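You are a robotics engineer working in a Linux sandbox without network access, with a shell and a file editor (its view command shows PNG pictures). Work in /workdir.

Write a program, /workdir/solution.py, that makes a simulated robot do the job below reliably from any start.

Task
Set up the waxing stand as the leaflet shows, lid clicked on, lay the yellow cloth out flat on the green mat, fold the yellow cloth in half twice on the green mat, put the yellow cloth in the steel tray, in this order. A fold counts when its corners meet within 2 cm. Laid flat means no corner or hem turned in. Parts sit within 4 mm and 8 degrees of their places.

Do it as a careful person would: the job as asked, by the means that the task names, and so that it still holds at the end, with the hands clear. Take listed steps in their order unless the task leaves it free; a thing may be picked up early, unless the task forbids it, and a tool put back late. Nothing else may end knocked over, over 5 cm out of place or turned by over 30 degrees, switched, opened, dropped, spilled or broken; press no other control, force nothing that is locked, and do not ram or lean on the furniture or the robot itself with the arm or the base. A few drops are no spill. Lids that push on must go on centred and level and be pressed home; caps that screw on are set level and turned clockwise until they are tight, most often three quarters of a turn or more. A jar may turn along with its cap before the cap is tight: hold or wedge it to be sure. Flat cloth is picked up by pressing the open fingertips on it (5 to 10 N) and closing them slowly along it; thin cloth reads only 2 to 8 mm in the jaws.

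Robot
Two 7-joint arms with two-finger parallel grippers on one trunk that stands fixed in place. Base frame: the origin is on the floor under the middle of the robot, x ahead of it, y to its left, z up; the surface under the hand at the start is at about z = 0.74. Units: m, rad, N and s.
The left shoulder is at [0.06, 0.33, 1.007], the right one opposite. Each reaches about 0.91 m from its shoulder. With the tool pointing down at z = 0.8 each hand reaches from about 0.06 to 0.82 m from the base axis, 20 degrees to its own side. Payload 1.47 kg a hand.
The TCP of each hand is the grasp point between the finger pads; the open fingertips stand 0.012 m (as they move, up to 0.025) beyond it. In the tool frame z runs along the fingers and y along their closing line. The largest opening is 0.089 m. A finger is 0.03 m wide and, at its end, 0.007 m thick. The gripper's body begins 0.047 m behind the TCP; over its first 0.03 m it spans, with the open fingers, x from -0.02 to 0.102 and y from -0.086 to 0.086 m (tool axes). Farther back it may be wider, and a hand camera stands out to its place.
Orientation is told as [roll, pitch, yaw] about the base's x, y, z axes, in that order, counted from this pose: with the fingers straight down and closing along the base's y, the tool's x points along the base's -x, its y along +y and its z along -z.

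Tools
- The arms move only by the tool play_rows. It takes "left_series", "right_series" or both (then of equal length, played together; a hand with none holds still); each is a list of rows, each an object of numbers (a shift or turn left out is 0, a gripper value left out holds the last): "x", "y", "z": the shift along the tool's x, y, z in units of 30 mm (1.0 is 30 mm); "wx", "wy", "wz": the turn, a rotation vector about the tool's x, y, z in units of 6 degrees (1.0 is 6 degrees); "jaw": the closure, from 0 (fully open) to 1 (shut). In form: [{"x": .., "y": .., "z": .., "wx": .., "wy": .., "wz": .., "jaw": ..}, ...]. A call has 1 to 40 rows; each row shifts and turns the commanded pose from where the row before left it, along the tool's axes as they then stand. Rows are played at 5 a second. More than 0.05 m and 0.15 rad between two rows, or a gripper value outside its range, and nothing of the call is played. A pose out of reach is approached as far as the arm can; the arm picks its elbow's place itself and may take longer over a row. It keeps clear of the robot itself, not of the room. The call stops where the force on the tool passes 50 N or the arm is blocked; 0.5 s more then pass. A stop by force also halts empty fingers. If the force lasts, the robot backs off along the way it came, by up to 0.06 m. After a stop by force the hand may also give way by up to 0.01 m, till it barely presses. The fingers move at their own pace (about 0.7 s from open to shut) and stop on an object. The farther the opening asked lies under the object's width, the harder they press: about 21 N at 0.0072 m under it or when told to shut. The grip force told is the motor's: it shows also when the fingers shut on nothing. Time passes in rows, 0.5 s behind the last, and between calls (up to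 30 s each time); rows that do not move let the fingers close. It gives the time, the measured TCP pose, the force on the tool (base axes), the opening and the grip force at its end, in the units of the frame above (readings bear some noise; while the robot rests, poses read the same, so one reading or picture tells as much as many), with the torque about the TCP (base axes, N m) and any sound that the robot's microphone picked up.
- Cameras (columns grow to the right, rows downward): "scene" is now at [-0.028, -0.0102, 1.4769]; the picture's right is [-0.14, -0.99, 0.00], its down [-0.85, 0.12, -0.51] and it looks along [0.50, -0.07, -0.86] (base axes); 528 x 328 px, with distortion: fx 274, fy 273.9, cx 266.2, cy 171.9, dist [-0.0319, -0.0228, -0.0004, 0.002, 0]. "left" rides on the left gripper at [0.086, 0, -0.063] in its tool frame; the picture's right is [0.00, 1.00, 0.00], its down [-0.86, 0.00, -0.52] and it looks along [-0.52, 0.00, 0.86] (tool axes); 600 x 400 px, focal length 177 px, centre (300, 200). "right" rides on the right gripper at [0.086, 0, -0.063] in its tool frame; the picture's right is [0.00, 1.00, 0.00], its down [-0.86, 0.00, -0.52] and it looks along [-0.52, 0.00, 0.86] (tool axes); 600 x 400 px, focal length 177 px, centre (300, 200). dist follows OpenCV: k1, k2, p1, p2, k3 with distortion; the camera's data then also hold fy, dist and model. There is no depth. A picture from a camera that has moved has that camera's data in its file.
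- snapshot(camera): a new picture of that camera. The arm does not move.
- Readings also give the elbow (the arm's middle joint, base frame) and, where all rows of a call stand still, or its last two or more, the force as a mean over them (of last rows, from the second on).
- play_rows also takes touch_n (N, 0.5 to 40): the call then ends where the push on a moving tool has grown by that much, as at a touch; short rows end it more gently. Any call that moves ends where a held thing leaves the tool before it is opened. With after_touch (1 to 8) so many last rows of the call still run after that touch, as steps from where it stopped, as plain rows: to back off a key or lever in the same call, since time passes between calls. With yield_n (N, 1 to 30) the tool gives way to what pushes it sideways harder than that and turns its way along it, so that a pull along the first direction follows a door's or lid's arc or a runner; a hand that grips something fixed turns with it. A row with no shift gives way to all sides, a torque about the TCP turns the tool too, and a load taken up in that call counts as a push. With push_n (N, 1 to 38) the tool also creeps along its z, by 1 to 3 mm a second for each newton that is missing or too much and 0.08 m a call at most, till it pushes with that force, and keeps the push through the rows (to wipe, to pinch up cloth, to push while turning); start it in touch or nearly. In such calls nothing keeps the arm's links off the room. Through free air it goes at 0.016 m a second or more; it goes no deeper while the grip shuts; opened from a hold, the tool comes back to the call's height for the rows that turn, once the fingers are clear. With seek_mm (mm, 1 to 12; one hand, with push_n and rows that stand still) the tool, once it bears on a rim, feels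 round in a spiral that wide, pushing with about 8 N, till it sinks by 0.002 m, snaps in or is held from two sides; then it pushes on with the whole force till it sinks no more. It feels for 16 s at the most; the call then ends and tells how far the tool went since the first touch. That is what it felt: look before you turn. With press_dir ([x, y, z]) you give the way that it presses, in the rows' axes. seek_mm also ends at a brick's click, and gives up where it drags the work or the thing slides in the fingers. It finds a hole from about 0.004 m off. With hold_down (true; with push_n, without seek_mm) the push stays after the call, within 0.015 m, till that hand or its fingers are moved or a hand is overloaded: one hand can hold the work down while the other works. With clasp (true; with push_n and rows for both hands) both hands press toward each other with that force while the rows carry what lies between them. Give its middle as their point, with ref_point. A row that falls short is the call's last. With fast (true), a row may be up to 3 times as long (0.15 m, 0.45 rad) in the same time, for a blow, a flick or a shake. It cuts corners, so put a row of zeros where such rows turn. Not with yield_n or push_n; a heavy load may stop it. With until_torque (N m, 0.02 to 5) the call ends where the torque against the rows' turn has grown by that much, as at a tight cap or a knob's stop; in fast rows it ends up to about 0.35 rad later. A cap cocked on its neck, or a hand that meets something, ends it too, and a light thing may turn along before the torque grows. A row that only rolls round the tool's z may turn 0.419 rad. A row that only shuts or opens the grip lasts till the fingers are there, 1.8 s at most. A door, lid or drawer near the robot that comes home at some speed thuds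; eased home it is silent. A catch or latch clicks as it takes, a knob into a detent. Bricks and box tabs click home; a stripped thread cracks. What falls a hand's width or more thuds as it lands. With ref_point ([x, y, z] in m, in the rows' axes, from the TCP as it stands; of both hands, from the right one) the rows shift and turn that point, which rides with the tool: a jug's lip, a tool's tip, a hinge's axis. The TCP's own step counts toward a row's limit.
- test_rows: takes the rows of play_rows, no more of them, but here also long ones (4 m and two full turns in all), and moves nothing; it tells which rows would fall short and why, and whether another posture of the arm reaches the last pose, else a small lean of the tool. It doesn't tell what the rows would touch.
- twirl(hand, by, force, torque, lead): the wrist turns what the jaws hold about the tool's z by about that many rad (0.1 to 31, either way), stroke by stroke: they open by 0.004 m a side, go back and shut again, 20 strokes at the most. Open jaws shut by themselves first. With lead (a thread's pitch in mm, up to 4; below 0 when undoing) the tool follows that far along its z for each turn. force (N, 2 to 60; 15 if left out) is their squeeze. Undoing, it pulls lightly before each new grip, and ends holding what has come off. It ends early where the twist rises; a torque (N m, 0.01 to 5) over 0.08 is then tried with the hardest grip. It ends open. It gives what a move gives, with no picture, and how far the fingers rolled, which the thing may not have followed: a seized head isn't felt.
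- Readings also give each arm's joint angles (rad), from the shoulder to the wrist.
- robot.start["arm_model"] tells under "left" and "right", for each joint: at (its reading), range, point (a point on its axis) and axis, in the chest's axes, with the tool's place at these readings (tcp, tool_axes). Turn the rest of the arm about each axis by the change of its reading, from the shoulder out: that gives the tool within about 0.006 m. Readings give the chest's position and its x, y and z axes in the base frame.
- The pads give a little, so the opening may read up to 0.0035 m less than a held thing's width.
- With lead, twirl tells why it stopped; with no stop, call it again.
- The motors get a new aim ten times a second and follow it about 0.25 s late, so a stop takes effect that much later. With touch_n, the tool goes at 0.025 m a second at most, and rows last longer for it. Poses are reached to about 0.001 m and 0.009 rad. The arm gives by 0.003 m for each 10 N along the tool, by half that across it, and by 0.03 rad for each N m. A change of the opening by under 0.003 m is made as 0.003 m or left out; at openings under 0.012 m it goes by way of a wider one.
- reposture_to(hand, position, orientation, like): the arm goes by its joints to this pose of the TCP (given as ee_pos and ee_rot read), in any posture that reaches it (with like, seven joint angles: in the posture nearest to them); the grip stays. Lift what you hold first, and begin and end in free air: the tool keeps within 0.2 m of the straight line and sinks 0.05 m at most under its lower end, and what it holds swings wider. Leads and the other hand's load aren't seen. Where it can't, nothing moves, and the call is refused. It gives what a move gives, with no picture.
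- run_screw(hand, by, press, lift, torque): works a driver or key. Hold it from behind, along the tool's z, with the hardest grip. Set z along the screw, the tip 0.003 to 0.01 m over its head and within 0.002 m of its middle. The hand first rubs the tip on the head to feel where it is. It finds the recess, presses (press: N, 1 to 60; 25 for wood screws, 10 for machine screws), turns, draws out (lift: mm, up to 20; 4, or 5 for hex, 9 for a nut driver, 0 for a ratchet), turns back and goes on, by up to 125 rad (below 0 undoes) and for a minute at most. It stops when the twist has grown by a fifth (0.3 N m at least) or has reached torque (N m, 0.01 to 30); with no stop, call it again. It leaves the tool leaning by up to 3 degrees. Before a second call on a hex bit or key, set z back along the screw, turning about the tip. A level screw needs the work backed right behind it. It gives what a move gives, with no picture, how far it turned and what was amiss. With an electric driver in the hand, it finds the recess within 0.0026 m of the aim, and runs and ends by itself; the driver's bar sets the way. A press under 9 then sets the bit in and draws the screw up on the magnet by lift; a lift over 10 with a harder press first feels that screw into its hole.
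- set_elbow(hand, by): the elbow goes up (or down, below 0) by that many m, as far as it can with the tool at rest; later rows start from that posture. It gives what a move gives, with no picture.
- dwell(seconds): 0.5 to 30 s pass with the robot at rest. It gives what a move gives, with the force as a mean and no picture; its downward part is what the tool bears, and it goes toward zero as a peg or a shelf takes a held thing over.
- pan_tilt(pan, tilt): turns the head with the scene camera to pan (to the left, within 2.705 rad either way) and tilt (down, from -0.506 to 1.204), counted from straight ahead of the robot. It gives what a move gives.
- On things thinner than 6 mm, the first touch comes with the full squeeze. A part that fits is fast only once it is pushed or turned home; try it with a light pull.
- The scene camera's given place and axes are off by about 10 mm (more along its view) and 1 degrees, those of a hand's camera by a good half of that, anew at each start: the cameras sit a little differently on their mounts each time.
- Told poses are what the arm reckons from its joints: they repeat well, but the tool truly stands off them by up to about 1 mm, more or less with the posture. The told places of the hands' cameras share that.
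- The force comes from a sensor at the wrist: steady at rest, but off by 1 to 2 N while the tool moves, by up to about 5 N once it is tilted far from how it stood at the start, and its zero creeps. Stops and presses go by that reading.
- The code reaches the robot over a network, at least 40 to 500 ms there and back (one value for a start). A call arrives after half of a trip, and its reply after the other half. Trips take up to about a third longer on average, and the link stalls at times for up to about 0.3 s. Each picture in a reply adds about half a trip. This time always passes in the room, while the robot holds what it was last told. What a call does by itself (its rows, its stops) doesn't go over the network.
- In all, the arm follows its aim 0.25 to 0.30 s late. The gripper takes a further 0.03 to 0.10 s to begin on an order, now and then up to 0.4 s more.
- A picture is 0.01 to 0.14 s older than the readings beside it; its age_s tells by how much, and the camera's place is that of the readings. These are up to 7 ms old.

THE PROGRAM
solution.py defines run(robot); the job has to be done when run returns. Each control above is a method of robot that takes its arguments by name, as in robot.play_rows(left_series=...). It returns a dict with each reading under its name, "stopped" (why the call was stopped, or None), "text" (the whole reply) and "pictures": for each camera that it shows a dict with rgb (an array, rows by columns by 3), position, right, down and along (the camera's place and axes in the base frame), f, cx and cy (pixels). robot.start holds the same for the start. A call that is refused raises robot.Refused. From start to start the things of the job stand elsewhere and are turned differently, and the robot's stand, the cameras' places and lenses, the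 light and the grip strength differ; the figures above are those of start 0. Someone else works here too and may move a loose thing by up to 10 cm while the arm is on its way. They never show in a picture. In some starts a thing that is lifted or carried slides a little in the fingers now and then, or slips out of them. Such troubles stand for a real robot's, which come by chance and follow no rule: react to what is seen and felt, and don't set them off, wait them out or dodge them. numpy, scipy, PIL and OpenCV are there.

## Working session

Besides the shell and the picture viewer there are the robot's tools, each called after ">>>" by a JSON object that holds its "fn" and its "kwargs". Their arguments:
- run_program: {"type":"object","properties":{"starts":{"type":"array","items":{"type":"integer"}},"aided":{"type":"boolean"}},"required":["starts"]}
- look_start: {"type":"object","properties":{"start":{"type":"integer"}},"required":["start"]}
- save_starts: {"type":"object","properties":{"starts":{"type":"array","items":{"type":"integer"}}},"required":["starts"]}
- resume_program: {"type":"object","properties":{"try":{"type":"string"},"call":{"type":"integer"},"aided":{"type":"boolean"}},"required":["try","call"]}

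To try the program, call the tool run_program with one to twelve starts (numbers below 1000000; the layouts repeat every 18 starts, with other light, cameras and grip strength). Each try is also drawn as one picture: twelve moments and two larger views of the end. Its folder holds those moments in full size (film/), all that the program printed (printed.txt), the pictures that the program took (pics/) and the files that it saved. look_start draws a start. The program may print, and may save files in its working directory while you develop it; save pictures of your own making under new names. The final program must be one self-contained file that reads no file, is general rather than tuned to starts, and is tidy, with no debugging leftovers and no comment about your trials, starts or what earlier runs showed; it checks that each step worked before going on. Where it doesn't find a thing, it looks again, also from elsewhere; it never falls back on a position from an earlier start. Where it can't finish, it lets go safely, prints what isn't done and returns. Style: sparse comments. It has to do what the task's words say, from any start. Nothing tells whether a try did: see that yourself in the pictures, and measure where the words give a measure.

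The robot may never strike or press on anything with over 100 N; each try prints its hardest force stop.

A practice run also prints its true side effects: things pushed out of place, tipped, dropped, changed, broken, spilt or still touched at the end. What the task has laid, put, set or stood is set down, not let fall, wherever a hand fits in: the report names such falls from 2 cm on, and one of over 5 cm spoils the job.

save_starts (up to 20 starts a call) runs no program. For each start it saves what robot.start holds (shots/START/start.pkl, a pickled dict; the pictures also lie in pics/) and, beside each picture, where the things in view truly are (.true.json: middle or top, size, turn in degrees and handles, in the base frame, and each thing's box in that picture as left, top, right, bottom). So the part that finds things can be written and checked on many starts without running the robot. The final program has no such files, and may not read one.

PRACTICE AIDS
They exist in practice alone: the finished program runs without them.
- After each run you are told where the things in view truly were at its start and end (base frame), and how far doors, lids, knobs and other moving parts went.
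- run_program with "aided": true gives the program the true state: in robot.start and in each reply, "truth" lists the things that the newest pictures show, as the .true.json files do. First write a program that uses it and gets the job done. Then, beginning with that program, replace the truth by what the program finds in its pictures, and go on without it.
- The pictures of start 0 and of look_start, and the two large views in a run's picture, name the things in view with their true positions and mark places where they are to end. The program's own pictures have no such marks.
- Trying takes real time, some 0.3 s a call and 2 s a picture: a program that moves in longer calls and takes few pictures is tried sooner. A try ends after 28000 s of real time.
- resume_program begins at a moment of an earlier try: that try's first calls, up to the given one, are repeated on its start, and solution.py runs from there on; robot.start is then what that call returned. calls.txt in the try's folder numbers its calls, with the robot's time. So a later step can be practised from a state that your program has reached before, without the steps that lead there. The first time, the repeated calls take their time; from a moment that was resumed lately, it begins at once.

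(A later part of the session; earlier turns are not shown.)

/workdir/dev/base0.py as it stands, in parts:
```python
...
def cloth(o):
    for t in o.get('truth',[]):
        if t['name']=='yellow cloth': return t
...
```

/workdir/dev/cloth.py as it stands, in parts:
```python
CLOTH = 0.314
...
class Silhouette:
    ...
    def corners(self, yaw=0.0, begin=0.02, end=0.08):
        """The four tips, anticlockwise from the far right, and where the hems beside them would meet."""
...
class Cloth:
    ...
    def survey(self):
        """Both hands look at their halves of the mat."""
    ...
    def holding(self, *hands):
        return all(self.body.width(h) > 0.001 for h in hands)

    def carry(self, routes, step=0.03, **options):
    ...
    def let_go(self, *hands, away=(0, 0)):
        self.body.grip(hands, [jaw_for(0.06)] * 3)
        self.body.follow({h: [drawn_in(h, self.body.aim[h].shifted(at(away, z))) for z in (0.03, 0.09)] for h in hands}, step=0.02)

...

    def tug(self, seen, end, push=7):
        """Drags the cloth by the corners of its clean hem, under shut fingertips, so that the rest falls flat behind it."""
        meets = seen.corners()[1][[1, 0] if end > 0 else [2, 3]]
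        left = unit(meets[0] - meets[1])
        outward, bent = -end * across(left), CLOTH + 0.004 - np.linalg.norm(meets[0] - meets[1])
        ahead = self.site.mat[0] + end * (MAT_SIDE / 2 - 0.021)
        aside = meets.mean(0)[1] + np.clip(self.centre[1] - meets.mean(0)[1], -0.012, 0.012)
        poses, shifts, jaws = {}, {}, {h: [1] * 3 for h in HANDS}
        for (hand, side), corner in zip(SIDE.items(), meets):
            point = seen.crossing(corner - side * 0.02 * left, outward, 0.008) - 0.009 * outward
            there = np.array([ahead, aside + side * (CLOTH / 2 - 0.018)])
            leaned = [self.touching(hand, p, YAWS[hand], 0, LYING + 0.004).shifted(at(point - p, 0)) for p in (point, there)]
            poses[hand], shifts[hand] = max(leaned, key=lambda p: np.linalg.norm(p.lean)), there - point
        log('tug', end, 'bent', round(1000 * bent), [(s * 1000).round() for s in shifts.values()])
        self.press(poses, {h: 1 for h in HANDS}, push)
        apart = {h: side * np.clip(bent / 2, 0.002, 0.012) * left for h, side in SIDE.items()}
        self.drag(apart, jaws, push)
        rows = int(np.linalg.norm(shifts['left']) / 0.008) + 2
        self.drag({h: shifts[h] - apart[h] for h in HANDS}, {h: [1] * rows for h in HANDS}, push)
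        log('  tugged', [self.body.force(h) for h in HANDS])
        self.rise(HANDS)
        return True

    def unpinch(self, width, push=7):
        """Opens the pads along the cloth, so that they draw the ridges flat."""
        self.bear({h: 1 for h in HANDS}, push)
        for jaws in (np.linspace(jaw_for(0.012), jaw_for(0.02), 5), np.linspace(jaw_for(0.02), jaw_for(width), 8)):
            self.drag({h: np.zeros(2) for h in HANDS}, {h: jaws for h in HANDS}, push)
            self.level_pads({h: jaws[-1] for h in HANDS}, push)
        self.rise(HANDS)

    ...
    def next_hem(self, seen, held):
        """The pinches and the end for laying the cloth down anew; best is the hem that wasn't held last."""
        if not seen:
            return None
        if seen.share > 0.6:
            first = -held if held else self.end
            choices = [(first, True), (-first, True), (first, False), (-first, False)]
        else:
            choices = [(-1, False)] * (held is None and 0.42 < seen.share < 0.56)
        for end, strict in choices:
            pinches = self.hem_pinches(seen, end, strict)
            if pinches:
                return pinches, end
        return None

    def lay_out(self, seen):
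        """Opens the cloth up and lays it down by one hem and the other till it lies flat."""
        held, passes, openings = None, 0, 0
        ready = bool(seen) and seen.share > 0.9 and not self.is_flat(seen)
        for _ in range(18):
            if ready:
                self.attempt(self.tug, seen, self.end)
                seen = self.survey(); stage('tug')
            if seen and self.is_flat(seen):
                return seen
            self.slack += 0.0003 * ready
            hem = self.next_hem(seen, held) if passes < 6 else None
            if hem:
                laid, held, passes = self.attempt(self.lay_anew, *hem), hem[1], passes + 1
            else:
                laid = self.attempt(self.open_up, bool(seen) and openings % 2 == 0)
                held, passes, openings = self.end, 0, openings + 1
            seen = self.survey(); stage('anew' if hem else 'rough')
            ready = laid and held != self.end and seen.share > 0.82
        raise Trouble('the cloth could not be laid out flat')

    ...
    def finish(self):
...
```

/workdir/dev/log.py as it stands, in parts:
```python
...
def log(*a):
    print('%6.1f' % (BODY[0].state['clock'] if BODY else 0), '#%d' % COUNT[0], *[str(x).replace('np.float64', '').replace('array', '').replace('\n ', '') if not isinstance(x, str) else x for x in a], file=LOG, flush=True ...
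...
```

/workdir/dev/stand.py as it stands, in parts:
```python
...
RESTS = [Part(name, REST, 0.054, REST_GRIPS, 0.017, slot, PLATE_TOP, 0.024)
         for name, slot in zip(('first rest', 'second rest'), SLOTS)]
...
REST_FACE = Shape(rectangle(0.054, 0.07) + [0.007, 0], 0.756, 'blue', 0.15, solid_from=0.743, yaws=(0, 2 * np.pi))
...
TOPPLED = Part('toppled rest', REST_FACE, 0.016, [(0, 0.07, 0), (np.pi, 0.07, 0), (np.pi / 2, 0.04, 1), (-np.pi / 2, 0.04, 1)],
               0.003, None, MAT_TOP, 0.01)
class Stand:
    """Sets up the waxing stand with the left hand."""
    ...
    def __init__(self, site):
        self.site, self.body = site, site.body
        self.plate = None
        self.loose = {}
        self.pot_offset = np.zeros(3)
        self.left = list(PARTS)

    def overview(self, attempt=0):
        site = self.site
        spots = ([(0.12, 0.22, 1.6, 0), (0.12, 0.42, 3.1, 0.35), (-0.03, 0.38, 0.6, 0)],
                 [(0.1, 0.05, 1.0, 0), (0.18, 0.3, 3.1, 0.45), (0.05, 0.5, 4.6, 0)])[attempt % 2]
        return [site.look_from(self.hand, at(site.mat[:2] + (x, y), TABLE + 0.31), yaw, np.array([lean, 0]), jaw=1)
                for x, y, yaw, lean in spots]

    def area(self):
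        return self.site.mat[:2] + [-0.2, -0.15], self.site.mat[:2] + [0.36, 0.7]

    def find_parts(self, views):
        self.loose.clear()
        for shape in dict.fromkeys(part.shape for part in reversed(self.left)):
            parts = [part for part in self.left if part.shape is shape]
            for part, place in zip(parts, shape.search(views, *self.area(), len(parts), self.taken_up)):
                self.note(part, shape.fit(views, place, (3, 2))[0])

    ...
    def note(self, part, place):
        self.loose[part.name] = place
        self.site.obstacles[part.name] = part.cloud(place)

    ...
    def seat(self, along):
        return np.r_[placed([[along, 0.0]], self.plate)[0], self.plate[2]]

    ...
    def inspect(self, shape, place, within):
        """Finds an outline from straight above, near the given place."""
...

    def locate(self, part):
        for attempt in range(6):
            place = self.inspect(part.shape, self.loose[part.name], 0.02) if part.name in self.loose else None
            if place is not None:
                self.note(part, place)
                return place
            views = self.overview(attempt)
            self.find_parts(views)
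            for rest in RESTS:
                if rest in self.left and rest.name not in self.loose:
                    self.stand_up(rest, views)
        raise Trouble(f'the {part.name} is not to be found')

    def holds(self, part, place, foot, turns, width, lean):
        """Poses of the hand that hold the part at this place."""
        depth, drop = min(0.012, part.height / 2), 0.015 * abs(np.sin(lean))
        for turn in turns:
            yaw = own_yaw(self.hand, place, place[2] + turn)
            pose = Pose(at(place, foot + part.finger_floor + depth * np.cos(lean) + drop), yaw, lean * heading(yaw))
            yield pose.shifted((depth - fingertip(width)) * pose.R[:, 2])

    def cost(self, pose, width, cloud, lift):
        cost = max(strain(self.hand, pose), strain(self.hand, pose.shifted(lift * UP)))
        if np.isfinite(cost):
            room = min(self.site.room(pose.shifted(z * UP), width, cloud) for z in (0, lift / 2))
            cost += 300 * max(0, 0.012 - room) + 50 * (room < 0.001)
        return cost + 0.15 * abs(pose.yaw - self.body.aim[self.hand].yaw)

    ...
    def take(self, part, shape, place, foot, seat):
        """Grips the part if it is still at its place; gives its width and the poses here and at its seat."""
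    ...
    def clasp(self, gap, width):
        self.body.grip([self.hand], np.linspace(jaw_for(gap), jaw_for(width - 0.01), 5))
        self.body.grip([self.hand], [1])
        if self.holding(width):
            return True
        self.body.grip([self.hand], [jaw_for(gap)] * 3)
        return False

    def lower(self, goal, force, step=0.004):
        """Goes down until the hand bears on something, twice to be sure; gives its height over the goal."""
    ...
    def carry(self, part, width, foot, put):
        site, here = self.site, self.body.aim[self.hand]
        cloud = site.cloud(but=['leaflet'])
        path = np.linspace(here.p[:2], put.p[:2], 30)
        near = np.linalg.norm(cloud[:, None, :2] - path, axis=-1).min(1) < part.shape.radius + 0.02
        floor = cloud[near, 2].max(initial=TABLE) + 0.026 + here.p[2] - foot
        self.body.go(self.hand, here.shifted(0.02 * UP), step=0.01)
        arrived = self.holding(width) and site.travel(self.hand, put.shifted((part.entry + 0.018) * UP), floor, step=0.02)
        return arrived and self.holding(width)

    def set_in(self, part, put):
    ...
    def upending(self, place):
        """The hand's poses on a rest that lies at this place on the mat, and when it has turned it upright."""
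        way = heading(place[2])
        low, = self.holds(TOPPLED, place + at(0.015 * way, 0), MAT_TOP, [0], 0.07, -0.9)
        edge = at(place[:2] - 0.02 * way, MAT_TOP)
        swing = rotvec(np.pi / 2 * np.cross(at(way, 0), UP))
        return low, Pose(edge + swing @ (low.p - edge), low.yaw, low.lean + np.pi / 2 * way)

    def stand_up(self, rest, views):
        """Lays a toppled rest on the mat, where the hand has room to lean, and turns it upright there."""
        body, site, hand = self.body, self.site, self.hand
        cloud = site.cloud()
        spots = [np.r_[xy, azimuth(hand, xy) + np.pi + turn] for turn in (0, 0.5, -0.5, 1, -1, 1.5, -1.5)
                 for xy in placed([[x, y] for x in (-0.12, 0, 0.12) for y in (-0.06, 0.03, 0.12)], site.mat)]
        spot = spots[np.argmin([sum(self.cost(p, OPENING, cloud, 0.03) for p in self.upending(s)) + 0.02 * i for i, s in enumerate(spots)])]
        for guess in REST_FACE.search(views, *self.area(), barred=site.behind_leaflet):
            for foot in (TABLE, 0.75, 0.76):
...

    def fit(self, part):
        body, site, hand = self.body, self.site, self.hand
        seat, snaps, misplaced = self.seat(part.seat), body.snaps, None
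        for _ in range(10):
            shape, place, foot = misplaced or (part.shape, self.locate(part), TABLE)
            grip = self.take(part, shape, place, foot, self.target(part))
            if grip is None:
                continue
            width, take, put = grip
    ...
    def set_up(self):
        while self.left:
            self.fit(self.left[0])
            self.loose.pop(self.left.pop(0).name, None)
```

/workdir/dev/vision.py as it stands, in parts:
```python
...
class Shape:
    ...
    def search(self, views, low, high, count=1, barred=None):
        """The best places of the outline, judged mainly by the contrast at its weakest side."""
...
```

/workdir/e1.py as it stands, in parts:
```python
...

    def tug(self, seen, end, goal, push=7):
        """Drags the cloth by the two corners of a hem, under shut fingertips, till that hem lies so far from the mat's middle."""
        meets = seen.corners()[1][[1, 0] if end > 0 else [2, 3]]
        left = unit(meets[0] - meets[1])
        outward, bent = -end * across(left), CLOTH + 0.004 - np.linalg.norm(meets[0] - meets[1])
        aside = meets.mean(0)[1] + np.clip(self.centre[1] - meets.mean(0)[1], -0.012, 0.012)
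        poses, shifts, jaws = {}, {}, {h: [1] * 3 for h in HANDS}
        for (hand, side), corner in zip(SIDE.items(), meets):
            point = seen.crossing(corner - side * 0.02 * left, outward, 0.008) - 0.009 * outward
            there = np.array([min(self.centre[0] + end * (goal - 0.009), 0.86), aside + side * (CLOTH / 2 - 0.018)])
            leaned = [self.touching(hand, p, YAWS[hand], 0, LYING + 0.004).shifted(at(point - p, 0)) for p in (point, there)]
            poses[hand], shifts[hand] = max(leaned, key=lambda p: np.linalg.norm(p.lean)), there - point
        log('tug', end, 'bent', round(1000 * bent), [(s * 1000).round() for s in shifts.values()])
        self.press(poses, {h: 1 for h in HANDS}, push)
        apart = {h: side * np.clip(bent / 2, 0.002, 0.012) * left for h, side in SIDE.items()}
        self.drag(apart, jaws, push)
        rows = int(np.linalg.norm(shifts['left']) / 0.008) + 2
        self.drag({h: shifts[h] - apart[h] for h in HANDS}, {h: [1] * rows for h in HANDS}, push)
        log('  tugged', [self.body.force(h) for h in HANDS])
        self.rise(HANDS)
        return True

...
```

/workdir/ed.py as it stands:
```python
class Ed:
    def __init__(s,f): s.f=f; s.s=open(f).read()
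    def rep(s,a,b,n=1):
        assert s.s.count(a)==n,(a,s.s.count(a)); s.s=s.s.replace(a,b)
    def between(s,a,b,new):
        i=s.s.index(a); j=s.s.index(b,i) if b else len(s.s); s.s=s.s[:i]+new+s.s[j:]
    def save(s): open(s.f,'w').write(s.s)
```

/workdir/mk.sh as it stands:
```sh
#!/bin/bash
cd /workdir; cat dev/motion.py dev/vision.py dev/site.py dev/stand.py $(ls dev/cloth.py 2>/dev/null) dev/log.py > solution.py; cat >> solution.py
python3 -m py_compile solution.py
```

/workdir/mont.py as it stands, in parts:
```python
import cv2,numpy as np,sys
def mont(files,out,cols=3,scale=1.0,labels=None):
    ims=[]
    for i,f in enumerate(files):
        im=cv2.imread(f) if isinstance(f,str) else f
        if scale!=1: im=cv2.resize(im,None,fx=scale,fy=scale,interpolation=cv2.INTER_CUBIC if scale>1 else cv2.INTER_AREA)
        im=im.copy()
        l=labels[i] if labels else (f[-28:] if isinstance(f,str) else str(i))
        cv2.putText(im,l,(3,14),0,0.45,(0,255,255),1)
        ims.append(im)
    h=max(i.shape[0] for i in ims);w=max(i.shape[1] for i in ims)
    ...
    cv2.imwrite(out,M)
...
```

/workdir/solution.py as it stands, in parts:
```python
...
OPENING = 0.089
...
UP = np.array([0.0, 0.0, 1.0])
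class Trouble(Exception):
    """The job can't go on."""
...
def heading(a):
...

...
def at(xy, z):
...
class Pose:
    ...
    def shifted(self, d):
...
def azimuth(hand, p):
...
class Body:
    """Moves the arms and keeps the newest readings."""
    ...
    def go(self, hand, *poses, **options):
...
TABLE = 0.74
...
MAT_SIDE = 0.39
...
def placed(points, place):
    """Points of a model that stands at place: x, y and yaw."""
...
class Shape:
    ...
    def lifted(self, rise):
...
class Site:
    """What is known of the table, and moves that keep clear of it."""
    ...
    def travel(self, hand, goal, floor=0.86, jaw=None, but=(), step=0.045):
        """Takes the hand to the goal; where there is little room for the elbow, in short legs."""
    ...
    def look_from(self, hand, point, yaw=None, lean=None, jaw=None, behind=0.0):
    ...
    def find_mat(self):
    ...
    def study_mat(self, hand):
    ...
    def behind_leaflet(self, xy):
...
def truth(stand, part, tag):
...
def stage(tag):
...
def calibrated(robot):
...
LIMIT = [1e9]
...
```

View /workdir/v/m.png

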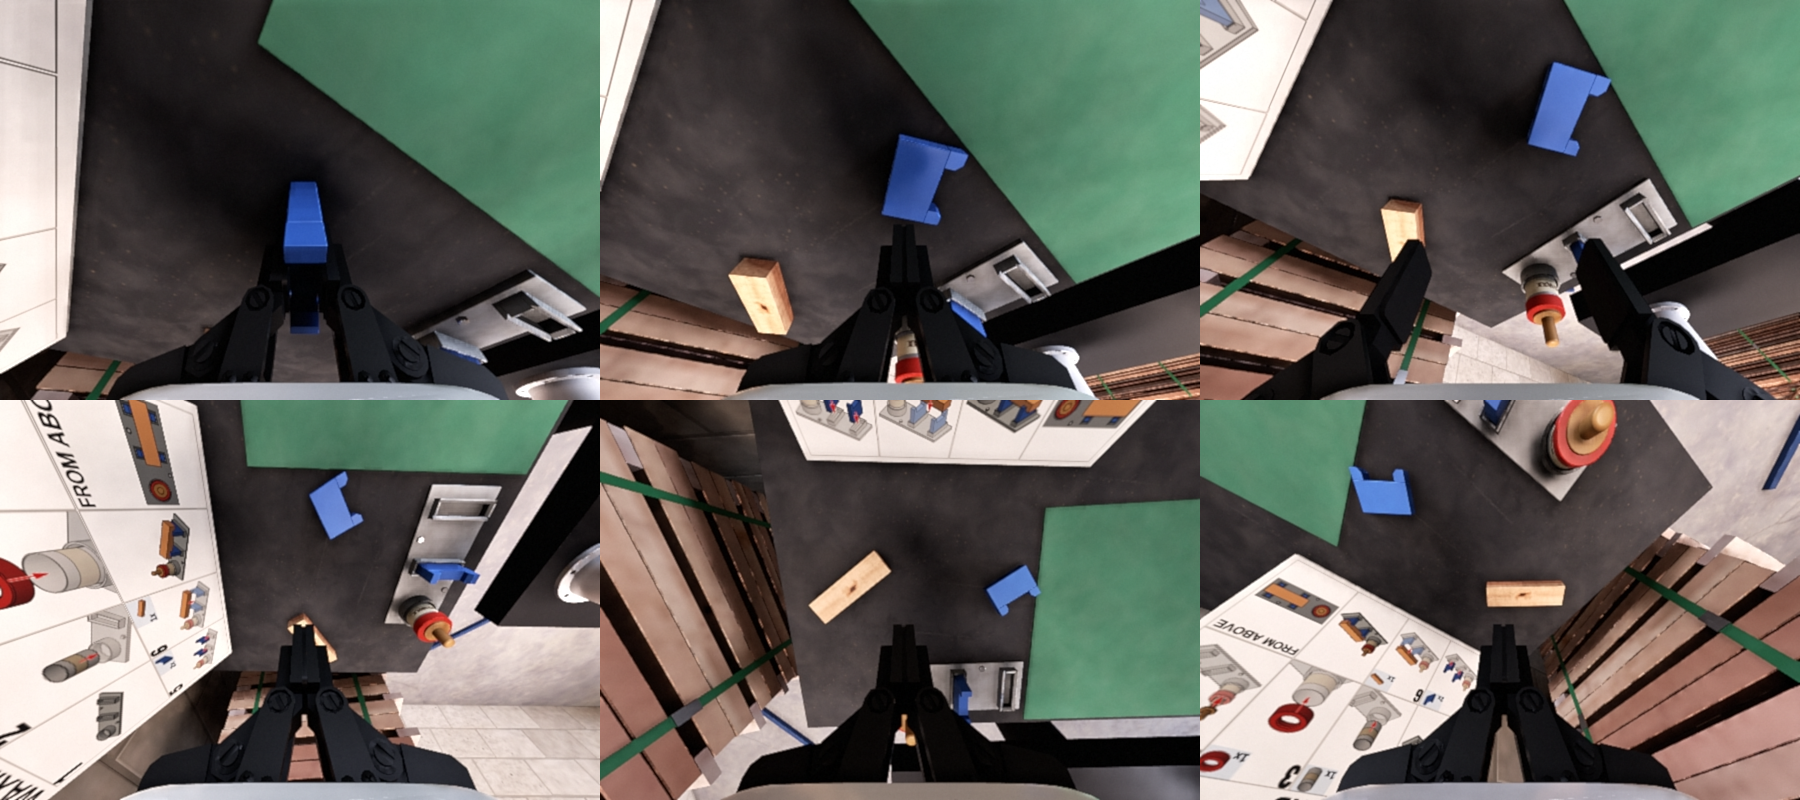

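```bash
cd /workdir && python3 mont.py v/m.png 4 0.75 $(for n in 166 168 171 173 175 178 180 182 185 187 189 191; do echo runs/121_start152/pics/${n}_left.png; done)
```

```text
(no output)
```

View /workdir/v/m.png

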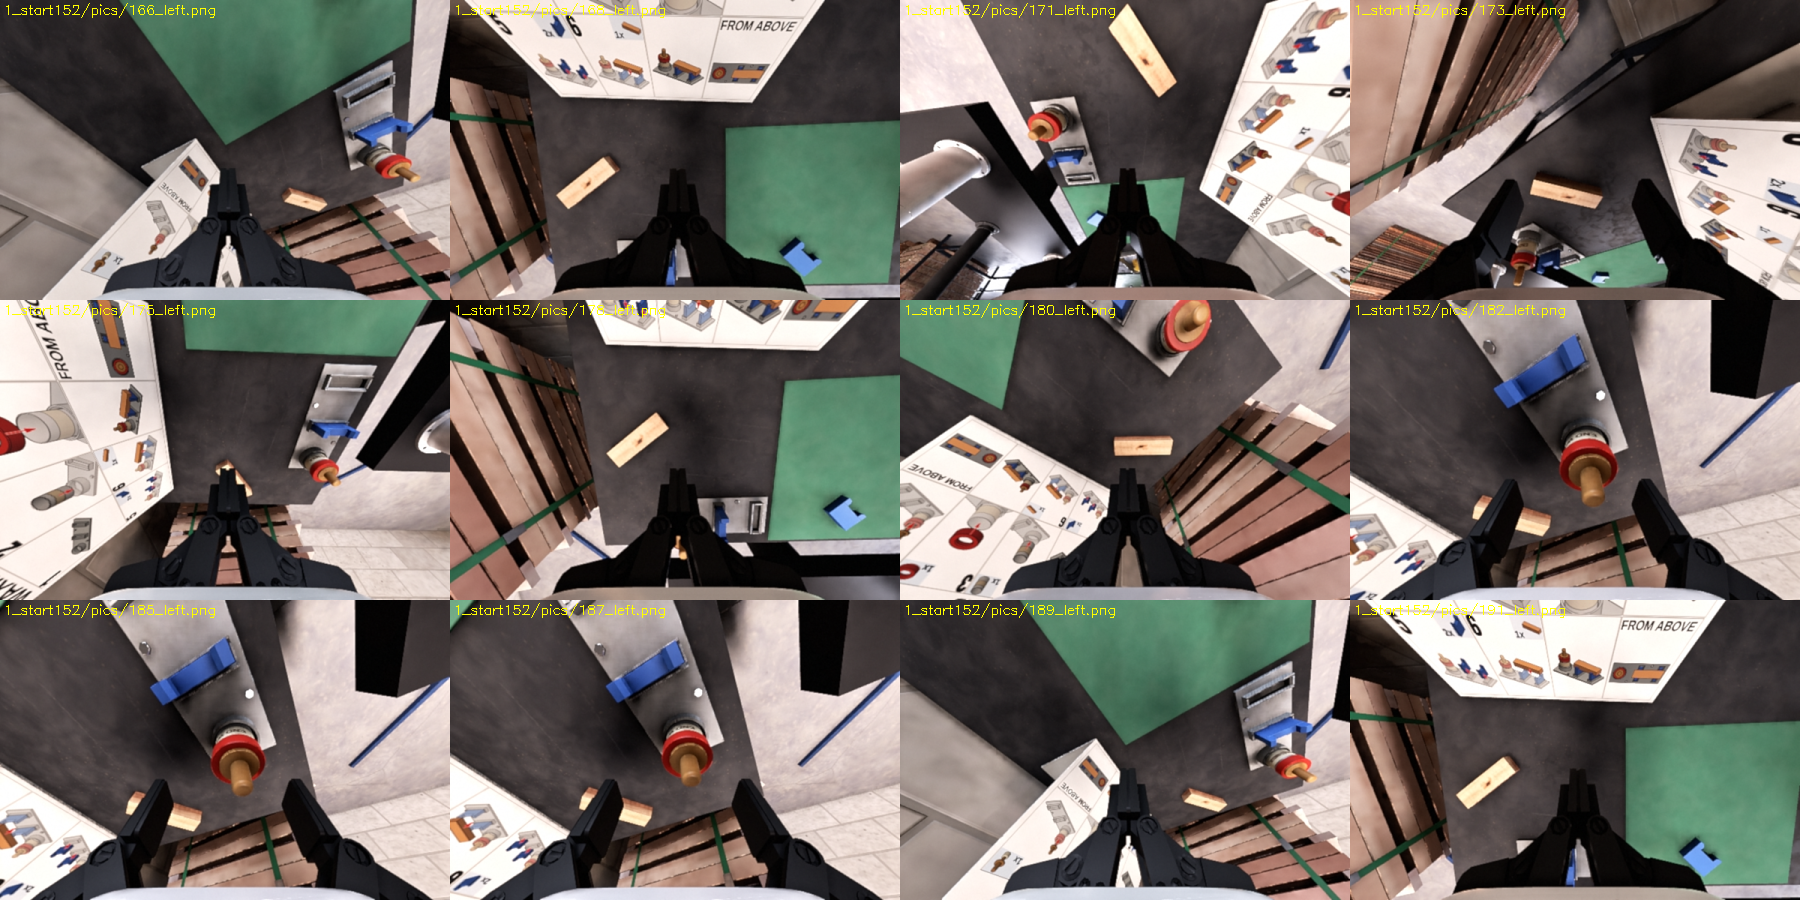

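```bash
cd /workdir && python3 - <<'E'
import glob,re,collections
R=collections.OrderedDict()
for f in sorted(glob.glob('runs/*_start*/log.txt')):
    f2=None
    for l in open(f):
        m=re.search(r'STAGE (fold2|tray|settled?) open ([\d.]+) (\[.*?\])',l)
        if m:
            D=eval(m.group(3))
            if m.group(1)!='tray': f2=max(D)
            elif f2 is not None and f2<23: R.setdefault(f[5:8],[]).append((f2,max(D)))
for k,v in R.items(): print(k,v)
E
for v in 13 15 16 17; do echo "== v$v"; sed -n '/def stow/,/def put_down/p' dev/cloth_v$v.py | cut -c1-170 | head -60; done 2>/dev/null | head -150; cat dev/run_cloth.py
```

```text
107 [(17, 36), (13, 20)]
109 [(19, 8), (22, 13), (15, 11), (10, 10), (10, 14)]
110 [(20, 20)]
112 [(18, 22)]
114 [(21, 18)]
115 [(19, 4), (19, 4), (22, 17), (22, 17), (22, 16), (22, 16), (17, 18), (17, 18)]
120 [(10, 5), (13, 9), (13, 11), (11, 16)]
121 [(12, 7), (9, 7), (12, 18), (12, 20), (16, 17), (13, 17), (15, 13), (14, 9)]
== v13
    def stow(self, seen, deep):
        """Draws the folded cloth over the rim into the tray."""
        inward = self.take_fold(seen, deep)
        turn = wrap(self.tray[2] - bearing(inward), np.pi / 2)
        way, self.whereabouts = -turned(inward, turn), self.tray[:2]
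        return self.draw(self.tray[:2] + (CLOTH / 4 - 0.018) * way, way, self.body.aim['right'].yaw + turn,
                         [(0.2, 0.05), (0.14, 0.055), (0.02, 0.045)])

    def put_down(self):
== v15
    def stow(self, seen, deep):
        """Draws the folded cloth over the rim into the tray."""
        inward = self.take_fold(seen, deep)
        turn = wrap(self.tray[2] - bearing(inward), np.pi / 2)
        way, self.whereabouts = -turned(inward, turn), self.tray[:2]
        return self.draw(self.tray[:2] + (CLOTH / 4 - 0.018) * way, way, self.body.aim['right'].yaw + turn,
                         [(0.2, 0.05), (0.14, 0.055), (0.02, 0.045)])

    def put_down(self):
== v16
    def stow(self, seen, deep):
        """Draws the folded cloth over the rim into the tray."""
        inward = self.take_fold(seen, deep)
        turn = wrap(self.tray[2] - bearing(inward), np.pi / 2)
        way, self.whereabouts = -turned(inward, turn), self.tray[:2]
        return self.draw(self.tray[:2] + (CLOTH / 4 - 0.018) * way, way, self.body.aim['right'].yaw + turn,
                         [(0.2, 0.05), (0.14, 0.055), (0.02, 0.045)])

    def put_down(self):
== v17
    def stow(self, seen, deep):
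        """Draws the folded cloth over the rim into the tray."""
        inward = self.take_fold(seen, deep)
        turn = wrap(self.tray[2] - bearing(inward), np.pi / 2)
        way, self.whereabouts = -turned(inward, turn), self.tray[:2]
        return self.draw(self.tray[:2] + (CLOTH / 4 - 0.018) * way, way, self.body.aim['right'].yaw + turn,
                         [(0.2, 0.05), (0.14, 0.055), (0.02, 0.045)])

    def put_down(self):
@guarded
def run(robot):
    LIMIT[0]=430
    b,site,c=calibrated(robot)
    LIMIT[0]+=b.state['clock']
    c.finish(); log('STAGE DONE',round(b.state['clock']))
```

```bash
cd /workdir && python3 - <<'E'
import glob,cv2,numpy as np
from mont import mont
ims=[];L=[]
for s in (144,145,146,147,148,155,159,161):
    f=sorted(glob.glob(f'runs/121_start{s}/pics/*_right.png'))[-1]
    im=cv2.imread(f).astype(int)
    y=(np.minimum(im[...,2],im[...,1])-im[...,0]>50)
    r,c=np.nonzero(y); r=int(np.median(r)); c=int(np.median(c))
    crop=cv2.imread(f)[max(r-65,0):r+65,c-65:c+65]
    ims.append(cv2.resize(crop,None,fx=3.4,fy=3.4,interpolation=cv2.INTER_CUBIC));L.append(str(s))
mont(ims,'v/m.png',4,1,L)
E
grep -A12 " stow " runs/121_start147/log.txt | cut -c1-220;  grep -A12 " stow " runs/121_start146/log.txt | cut -c1-220
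```

```text
 643.5 #345 stow [0.4871 0.0021] [0.4967 0.1624]
 650.1 #348   zero [([[-0.3 ,  0.6 , -0.5 ],      [-0.09, -0.05,  0.  ]])]
 656.2 #351 pinched [(([0.4905, 0.0277, 0.7698]), ([0.01, 0.08]), 0.008)]
 657.5 #352 lifted [0.0021]
 657.5 #352    TRUE  [[0.425, 0.163, 0.75], [0.421, 0.171, 0.745], [0.422, 0.17, 0.744], [0.424, 0.154, 0.744]] open 0.24 top 0.769 d01 12 23 30 02 13 [10, 2, 16, 11, 10, 17]
 672.1 #361    TRUE  [[0.373, -0.203, 0.751], [0.374, -0.186, 0.746], [0.374, -0.184, 0.745], [0.377, -0.198, 0.745]] open 0.27 top 0.766 d01 12 23 30 02 13 [18, 2, 14, 9, 20, 12]
 672.1 #361 STAGE tray open 0.27 [18, 2, 14, 9, 20, 12] xy [17, 2, 14, 6, 19, 12] z [7, 2, 1, 1] top 22
 672.1 #361 STAGE rim -24
 672.1 #361 STAGE over [ 3.  2. 14. -2.] 0.258
 672.1 #361 STAGE DONE 672
 677.4 #308 stow [ 0.4984 -0.0517] [0.5    0.1114]
 682.8 #309   zero [([[ 0.8 ,  0.2 , -0.5 ],      [-0.03,  0.12, -0.01]])]
 689.4 #312 pinched [(([ 0.5014, -0.0231,  0.7694]), ([0.  , 0.08]), 0.0041)]
 690.8 #313 lifted [0.0036]
 690.8 #313    TRUE  [[0.426, 0.101, 0.744], [0.433, 0.111, 0.746], [0.421, 0.117, 0.744], [0.429, 0.113, 0.744]] open 0.24 top 0.766 d01 12 23 30 02 13 [12, 14, 9, 12, 17, 5]
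 705.8 #321    TRUE  [[0.465, -0.267, 0.745], [0.478, -0.263, 0.748], [0.461, -0.258, 0.745], [0.466, -0.259, 0.745]] open 0.27 top 0.761 d01 12 23 30 02 13 [14, 18, 5, 8, 10, 13]
 705.8 #321 STAGE tray open 0.27 [14, 18, 5, 8, 10, 13] xy [14, 18, 5, 8, 10, 13] z [1, 4, 1, 1] top 17
 705.8 #321 STAGE rim -26
 705.8 #321 STAGE over [-3. -2.  6. -3.] 0.253
 705.8 #321 STAGE DONE 706
```

View /workdir/v/m.png

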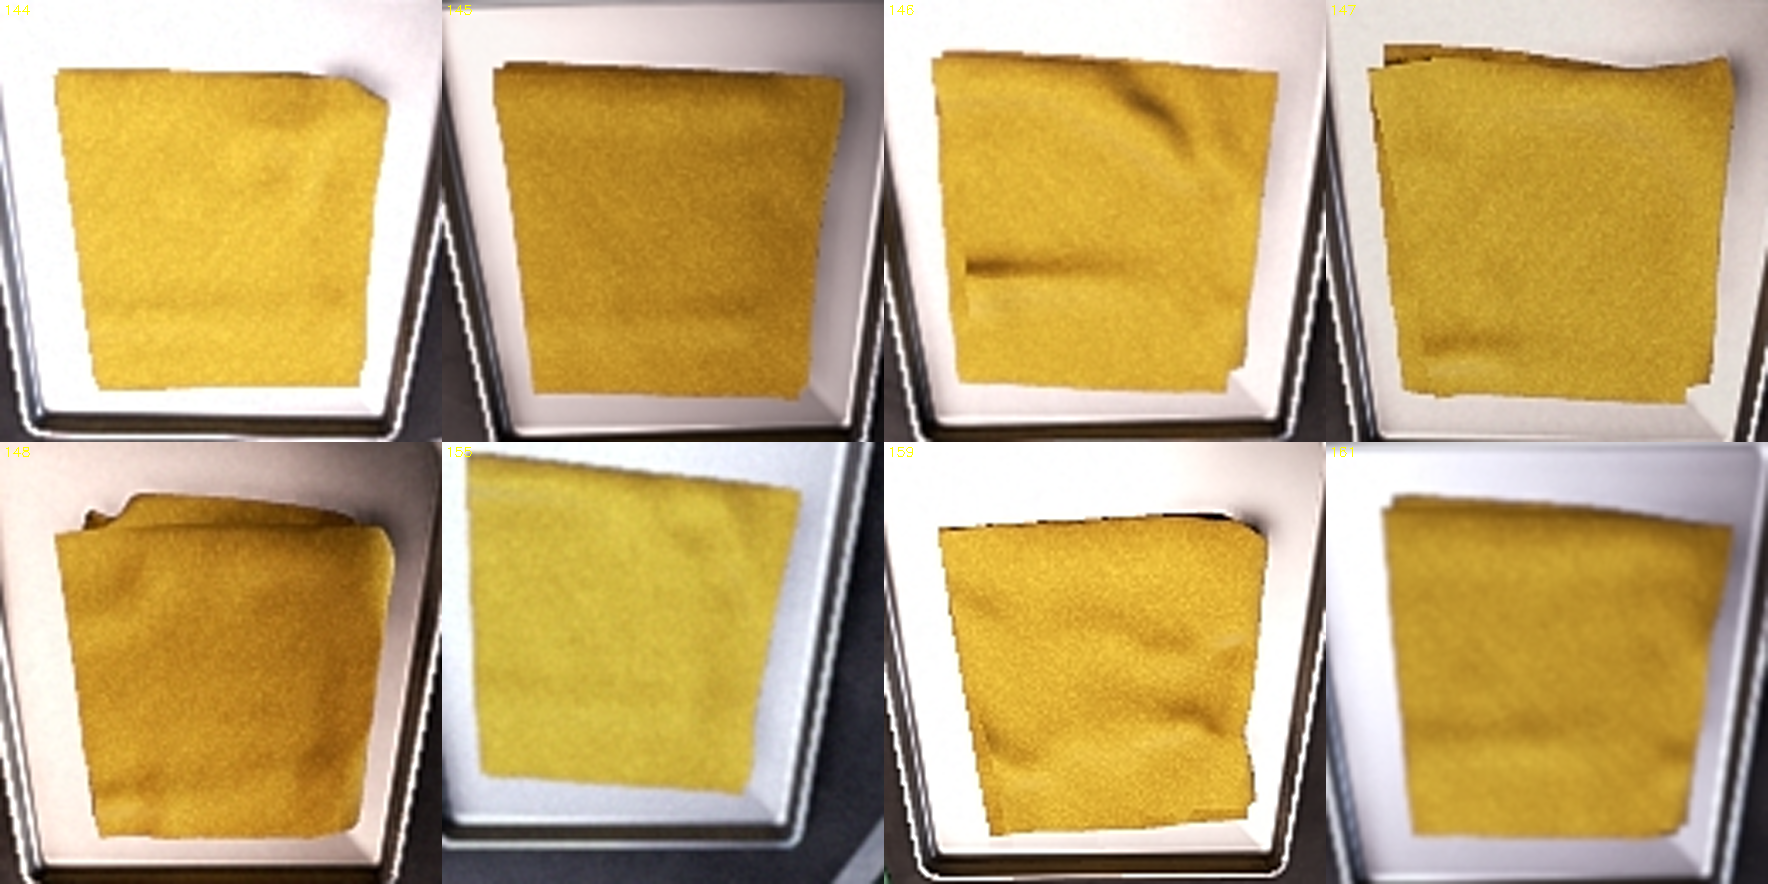

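```bash
cd /workdir && cp dev/cloth.py dev/cloth_v18.py && cp dev/stand.py dev/stand_v2.py && python3 - <<'E'
from ed import Ed
e=Ed('dev/cloth.py')
e.rep("choices = [(-1, False)] * (held is None and 0.42 < seen.share < 0.56)","choices = [(-1, False)] if held is None and 0.42 < seen.share < 0.56 else []")
e.rep("def tug(self, seen, end, push=7):\n        \"\"\"Drags the cloth by the corners of its clean hem, under shut fingertips, so that the rest falls flat behind it.\"\"\"",
      "def tug(self, seen, end, goal, push=7):\n        \"\"\"Drags the hem at that end by its corners, under shut fingertips, till it lies as far ahead as the goal.\"\"\"")
e.rep("        ahead = self.site.mat[0] + end * (MAT_SIDE / 2 - 0.021)\n","")
e.rep("there = np.array([ahead, aside + side * (CLOTH / 2 - 0.018)])","there = np.array([goal - 0.009 * end, aside + side * (CLOTH / 2 - 0.018)])")
e.rep("""    def unpinch(self""","""    def draw_flat(self, seen):
        \"\"\"Tugs the clean hem till the rest falls flat behind it, and the other hem if that took it off the mat.\"\"\"
        end = self.end
        edge, rear = end * self.site.mat[0] + MAT_SIDE / 2, np.sort(end * seen.corners()[1][:, 0])[:2].mean()
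        front = np.clip(rear + CLOTH + 0.038, edge - 0.012, edge + 0.026)
        self.attempt(self.tug, seen, end, end * front)
        seen = self.survey(); stage('tug')
        if front > edge + 0.003 and seen.share > 0.94:
            self.attempt(self.tug, seen, -end, end * (edge - 0.008 - CLOTH))
            seen = self.survey(); stage('back')
        return seen

    def unpinch(self""")
e.rep("""                self.attempt(self.tug, seen, self.end)
                seen = self.survey(); stage('tug')
""","""                seen = self.draw_flat(seen)
""")
e.save()
e=Ed('dev/stand.py')
e.rep("""        self.plate = None
        self.loose = {}""","""        self.plate = self.dropped = None
        self.loose = {}""")
e.rep("""                 [(0.1, 0.05, 1.0, 0), (0.18, 0.3, 3.1, 0.45), (0.05, 0.5, 4.6, 0)])[attempt % 2]""",
"""                 [(0.1, 0.05, 1.0, 0), (0.18, 0.3, 3.1, 0.45), (0.05, 0.5, 4.6, 0)],
                 [(-0.05, 0.0, 1.6, 0), (0.05, 0.25, 3.1, 0), (-0.03, 0.45, 1.6, 0)])[attempt % 3]""")
e.between("    def locate(self, part):","    def holds(",'''    def locate(self, part):
        for attempt in range(7):
            place = self.inspect(part.shape, self.loose[part.name], 0.02) if part.name in self.loose else None
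            if place is not None:
                self.note(part, place)
                return place
            views = self.overview(attempt)
            if self.dropped is not None:
                views.insert(0, self.site.look_from(self.hand, at(self.dropped, TABLE + 0.31), jaw=1))
            self.find_parts(views)
            for rest in RESTS:
                if rest in self.left and rest.name not in self.loose:
                    self.stand_up(rest, views)
        raise Trouble(f'the {part.name} is not to be found')

''')
e.rep("""        return arrived and self.holding(width)
""","""        if not self.holding(width):
            self.dropped = self.body.aim[self.hand].p[:2]
        return arrived and self.holding(width)
""")
e.between("    def stand_up(self, rest, views):","    def fit(self, part):",'''    def find_toppled(self, views):
        """The place of a rest that lies on its face, and the level that it lies on."""
        def barred(xy):
            seated = [np.linalg.norm(xy - self.seat(r.seat)[:2], axis=-1) < 0.04 for r in RESTS if r not in self.left]
            return np.any(seated + [self.site.behind_leaflet(xy)], 0)

        for chosen in (views[:1], views):
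            for guess in REST_FACE.search(chosen, *self.area(), 2, barred):
                for foot in (TABLE, 0.75, 0.76):
                    place = self.inspect(REST_FACE.lifted(foot - TABLE), guess, 0.015)
                    log('toppled', guess, foot, place)
                    if place is not None:
                        return place, foot
        return None, None

    def stand_up(self, rest, views):
        """Lays a toppled rest on the mat, where the hand has room to lean, and turns it upright there."""
        body, site, hand = self.body, self.site, self.hand
        cloud = site.cloud()
        spots = [np.r_[xy, azimuth(hand, xy) + np.pi + turn] for turn in (0, 0.5, -0.5, 1, -1, 1.5, -1.5)
                 for xy in placed([[x, y] for x in (-0.12, 0, 0.12) for y in (-0.06, 0.03, 0.12)], site.mat)]
        spot = spots[np.argmin([sum(self.cost(p, OPENING, cloud, 0.03) for p in self.upending(s)) + 0.02 * i for i, s in enumerate(spots)])]
        place, foot = self.find_toppled(views)
        grip = None if place is None else self.take(TOPPLED, REST_FACE.lifted(foot - TABLE), place, foot, spot)
        if grip is None or not self.carry(TOPPLED, grip[0], foot, grip[2]):
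            return
        self.lower(grip[2].shifted(-0.01 * UP), 4)
        self.let_go(TOPPLED, grip[0])
        self.dropped, place = spot[:2], self.inspect(TOPPLED.seated, spot, 0.02)
        log('laid', place); truth(self, rest, 'set')
        if place is None:
            return
        low, high = self.upending(place)
        if site.travel(hand, low.shifted(0.03 * UP), jaw=0) and self.lower(low, 6) < 0.003 and self.clasp(OPENING, 0.07):
            truth(self, rest, 'clasped')
            body.go(hand, low.shifted(0.03 * UP), high.shifted(0.03 * UP), step=0.015, rest=2)
            truth(self, rest, 'turned')
            self.lower(high.shifted(-0.005 * UP), 4)
            self.note(rest, place - at(0.028 * heading(place[2]), 0))
        self.let_go(rest, 0.077)
        truth(self, rest, 'stood')

''')
e.save()
E
cat > dev/run_a.py <<'E'
import os
full = run
@guarded
def run(robot):
    n = int(os.getcwd().split('start')[1])
    if n == 152:
        site = Site(Body(robot)); site.find_mat(); stand = Stand(site); stand.survey(site.study_mat('left')); stand.set_up(); log('STAGE assembled'); return
    LIMIT[0]=380
    b,site,c=calibrated(robot)
    LIMIT[0]=min(400, 340+b.state['clock'])
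    c.finish(); log('STAGE DONE',round(b.state['clock']))
E
cat dev/main.py dev/run_a.py | ./mk.sh; python3 undef.py solution.py
```

```text
undefined set()
unused ['variant', 'verbose', 'on_level']
self attrs set()
```

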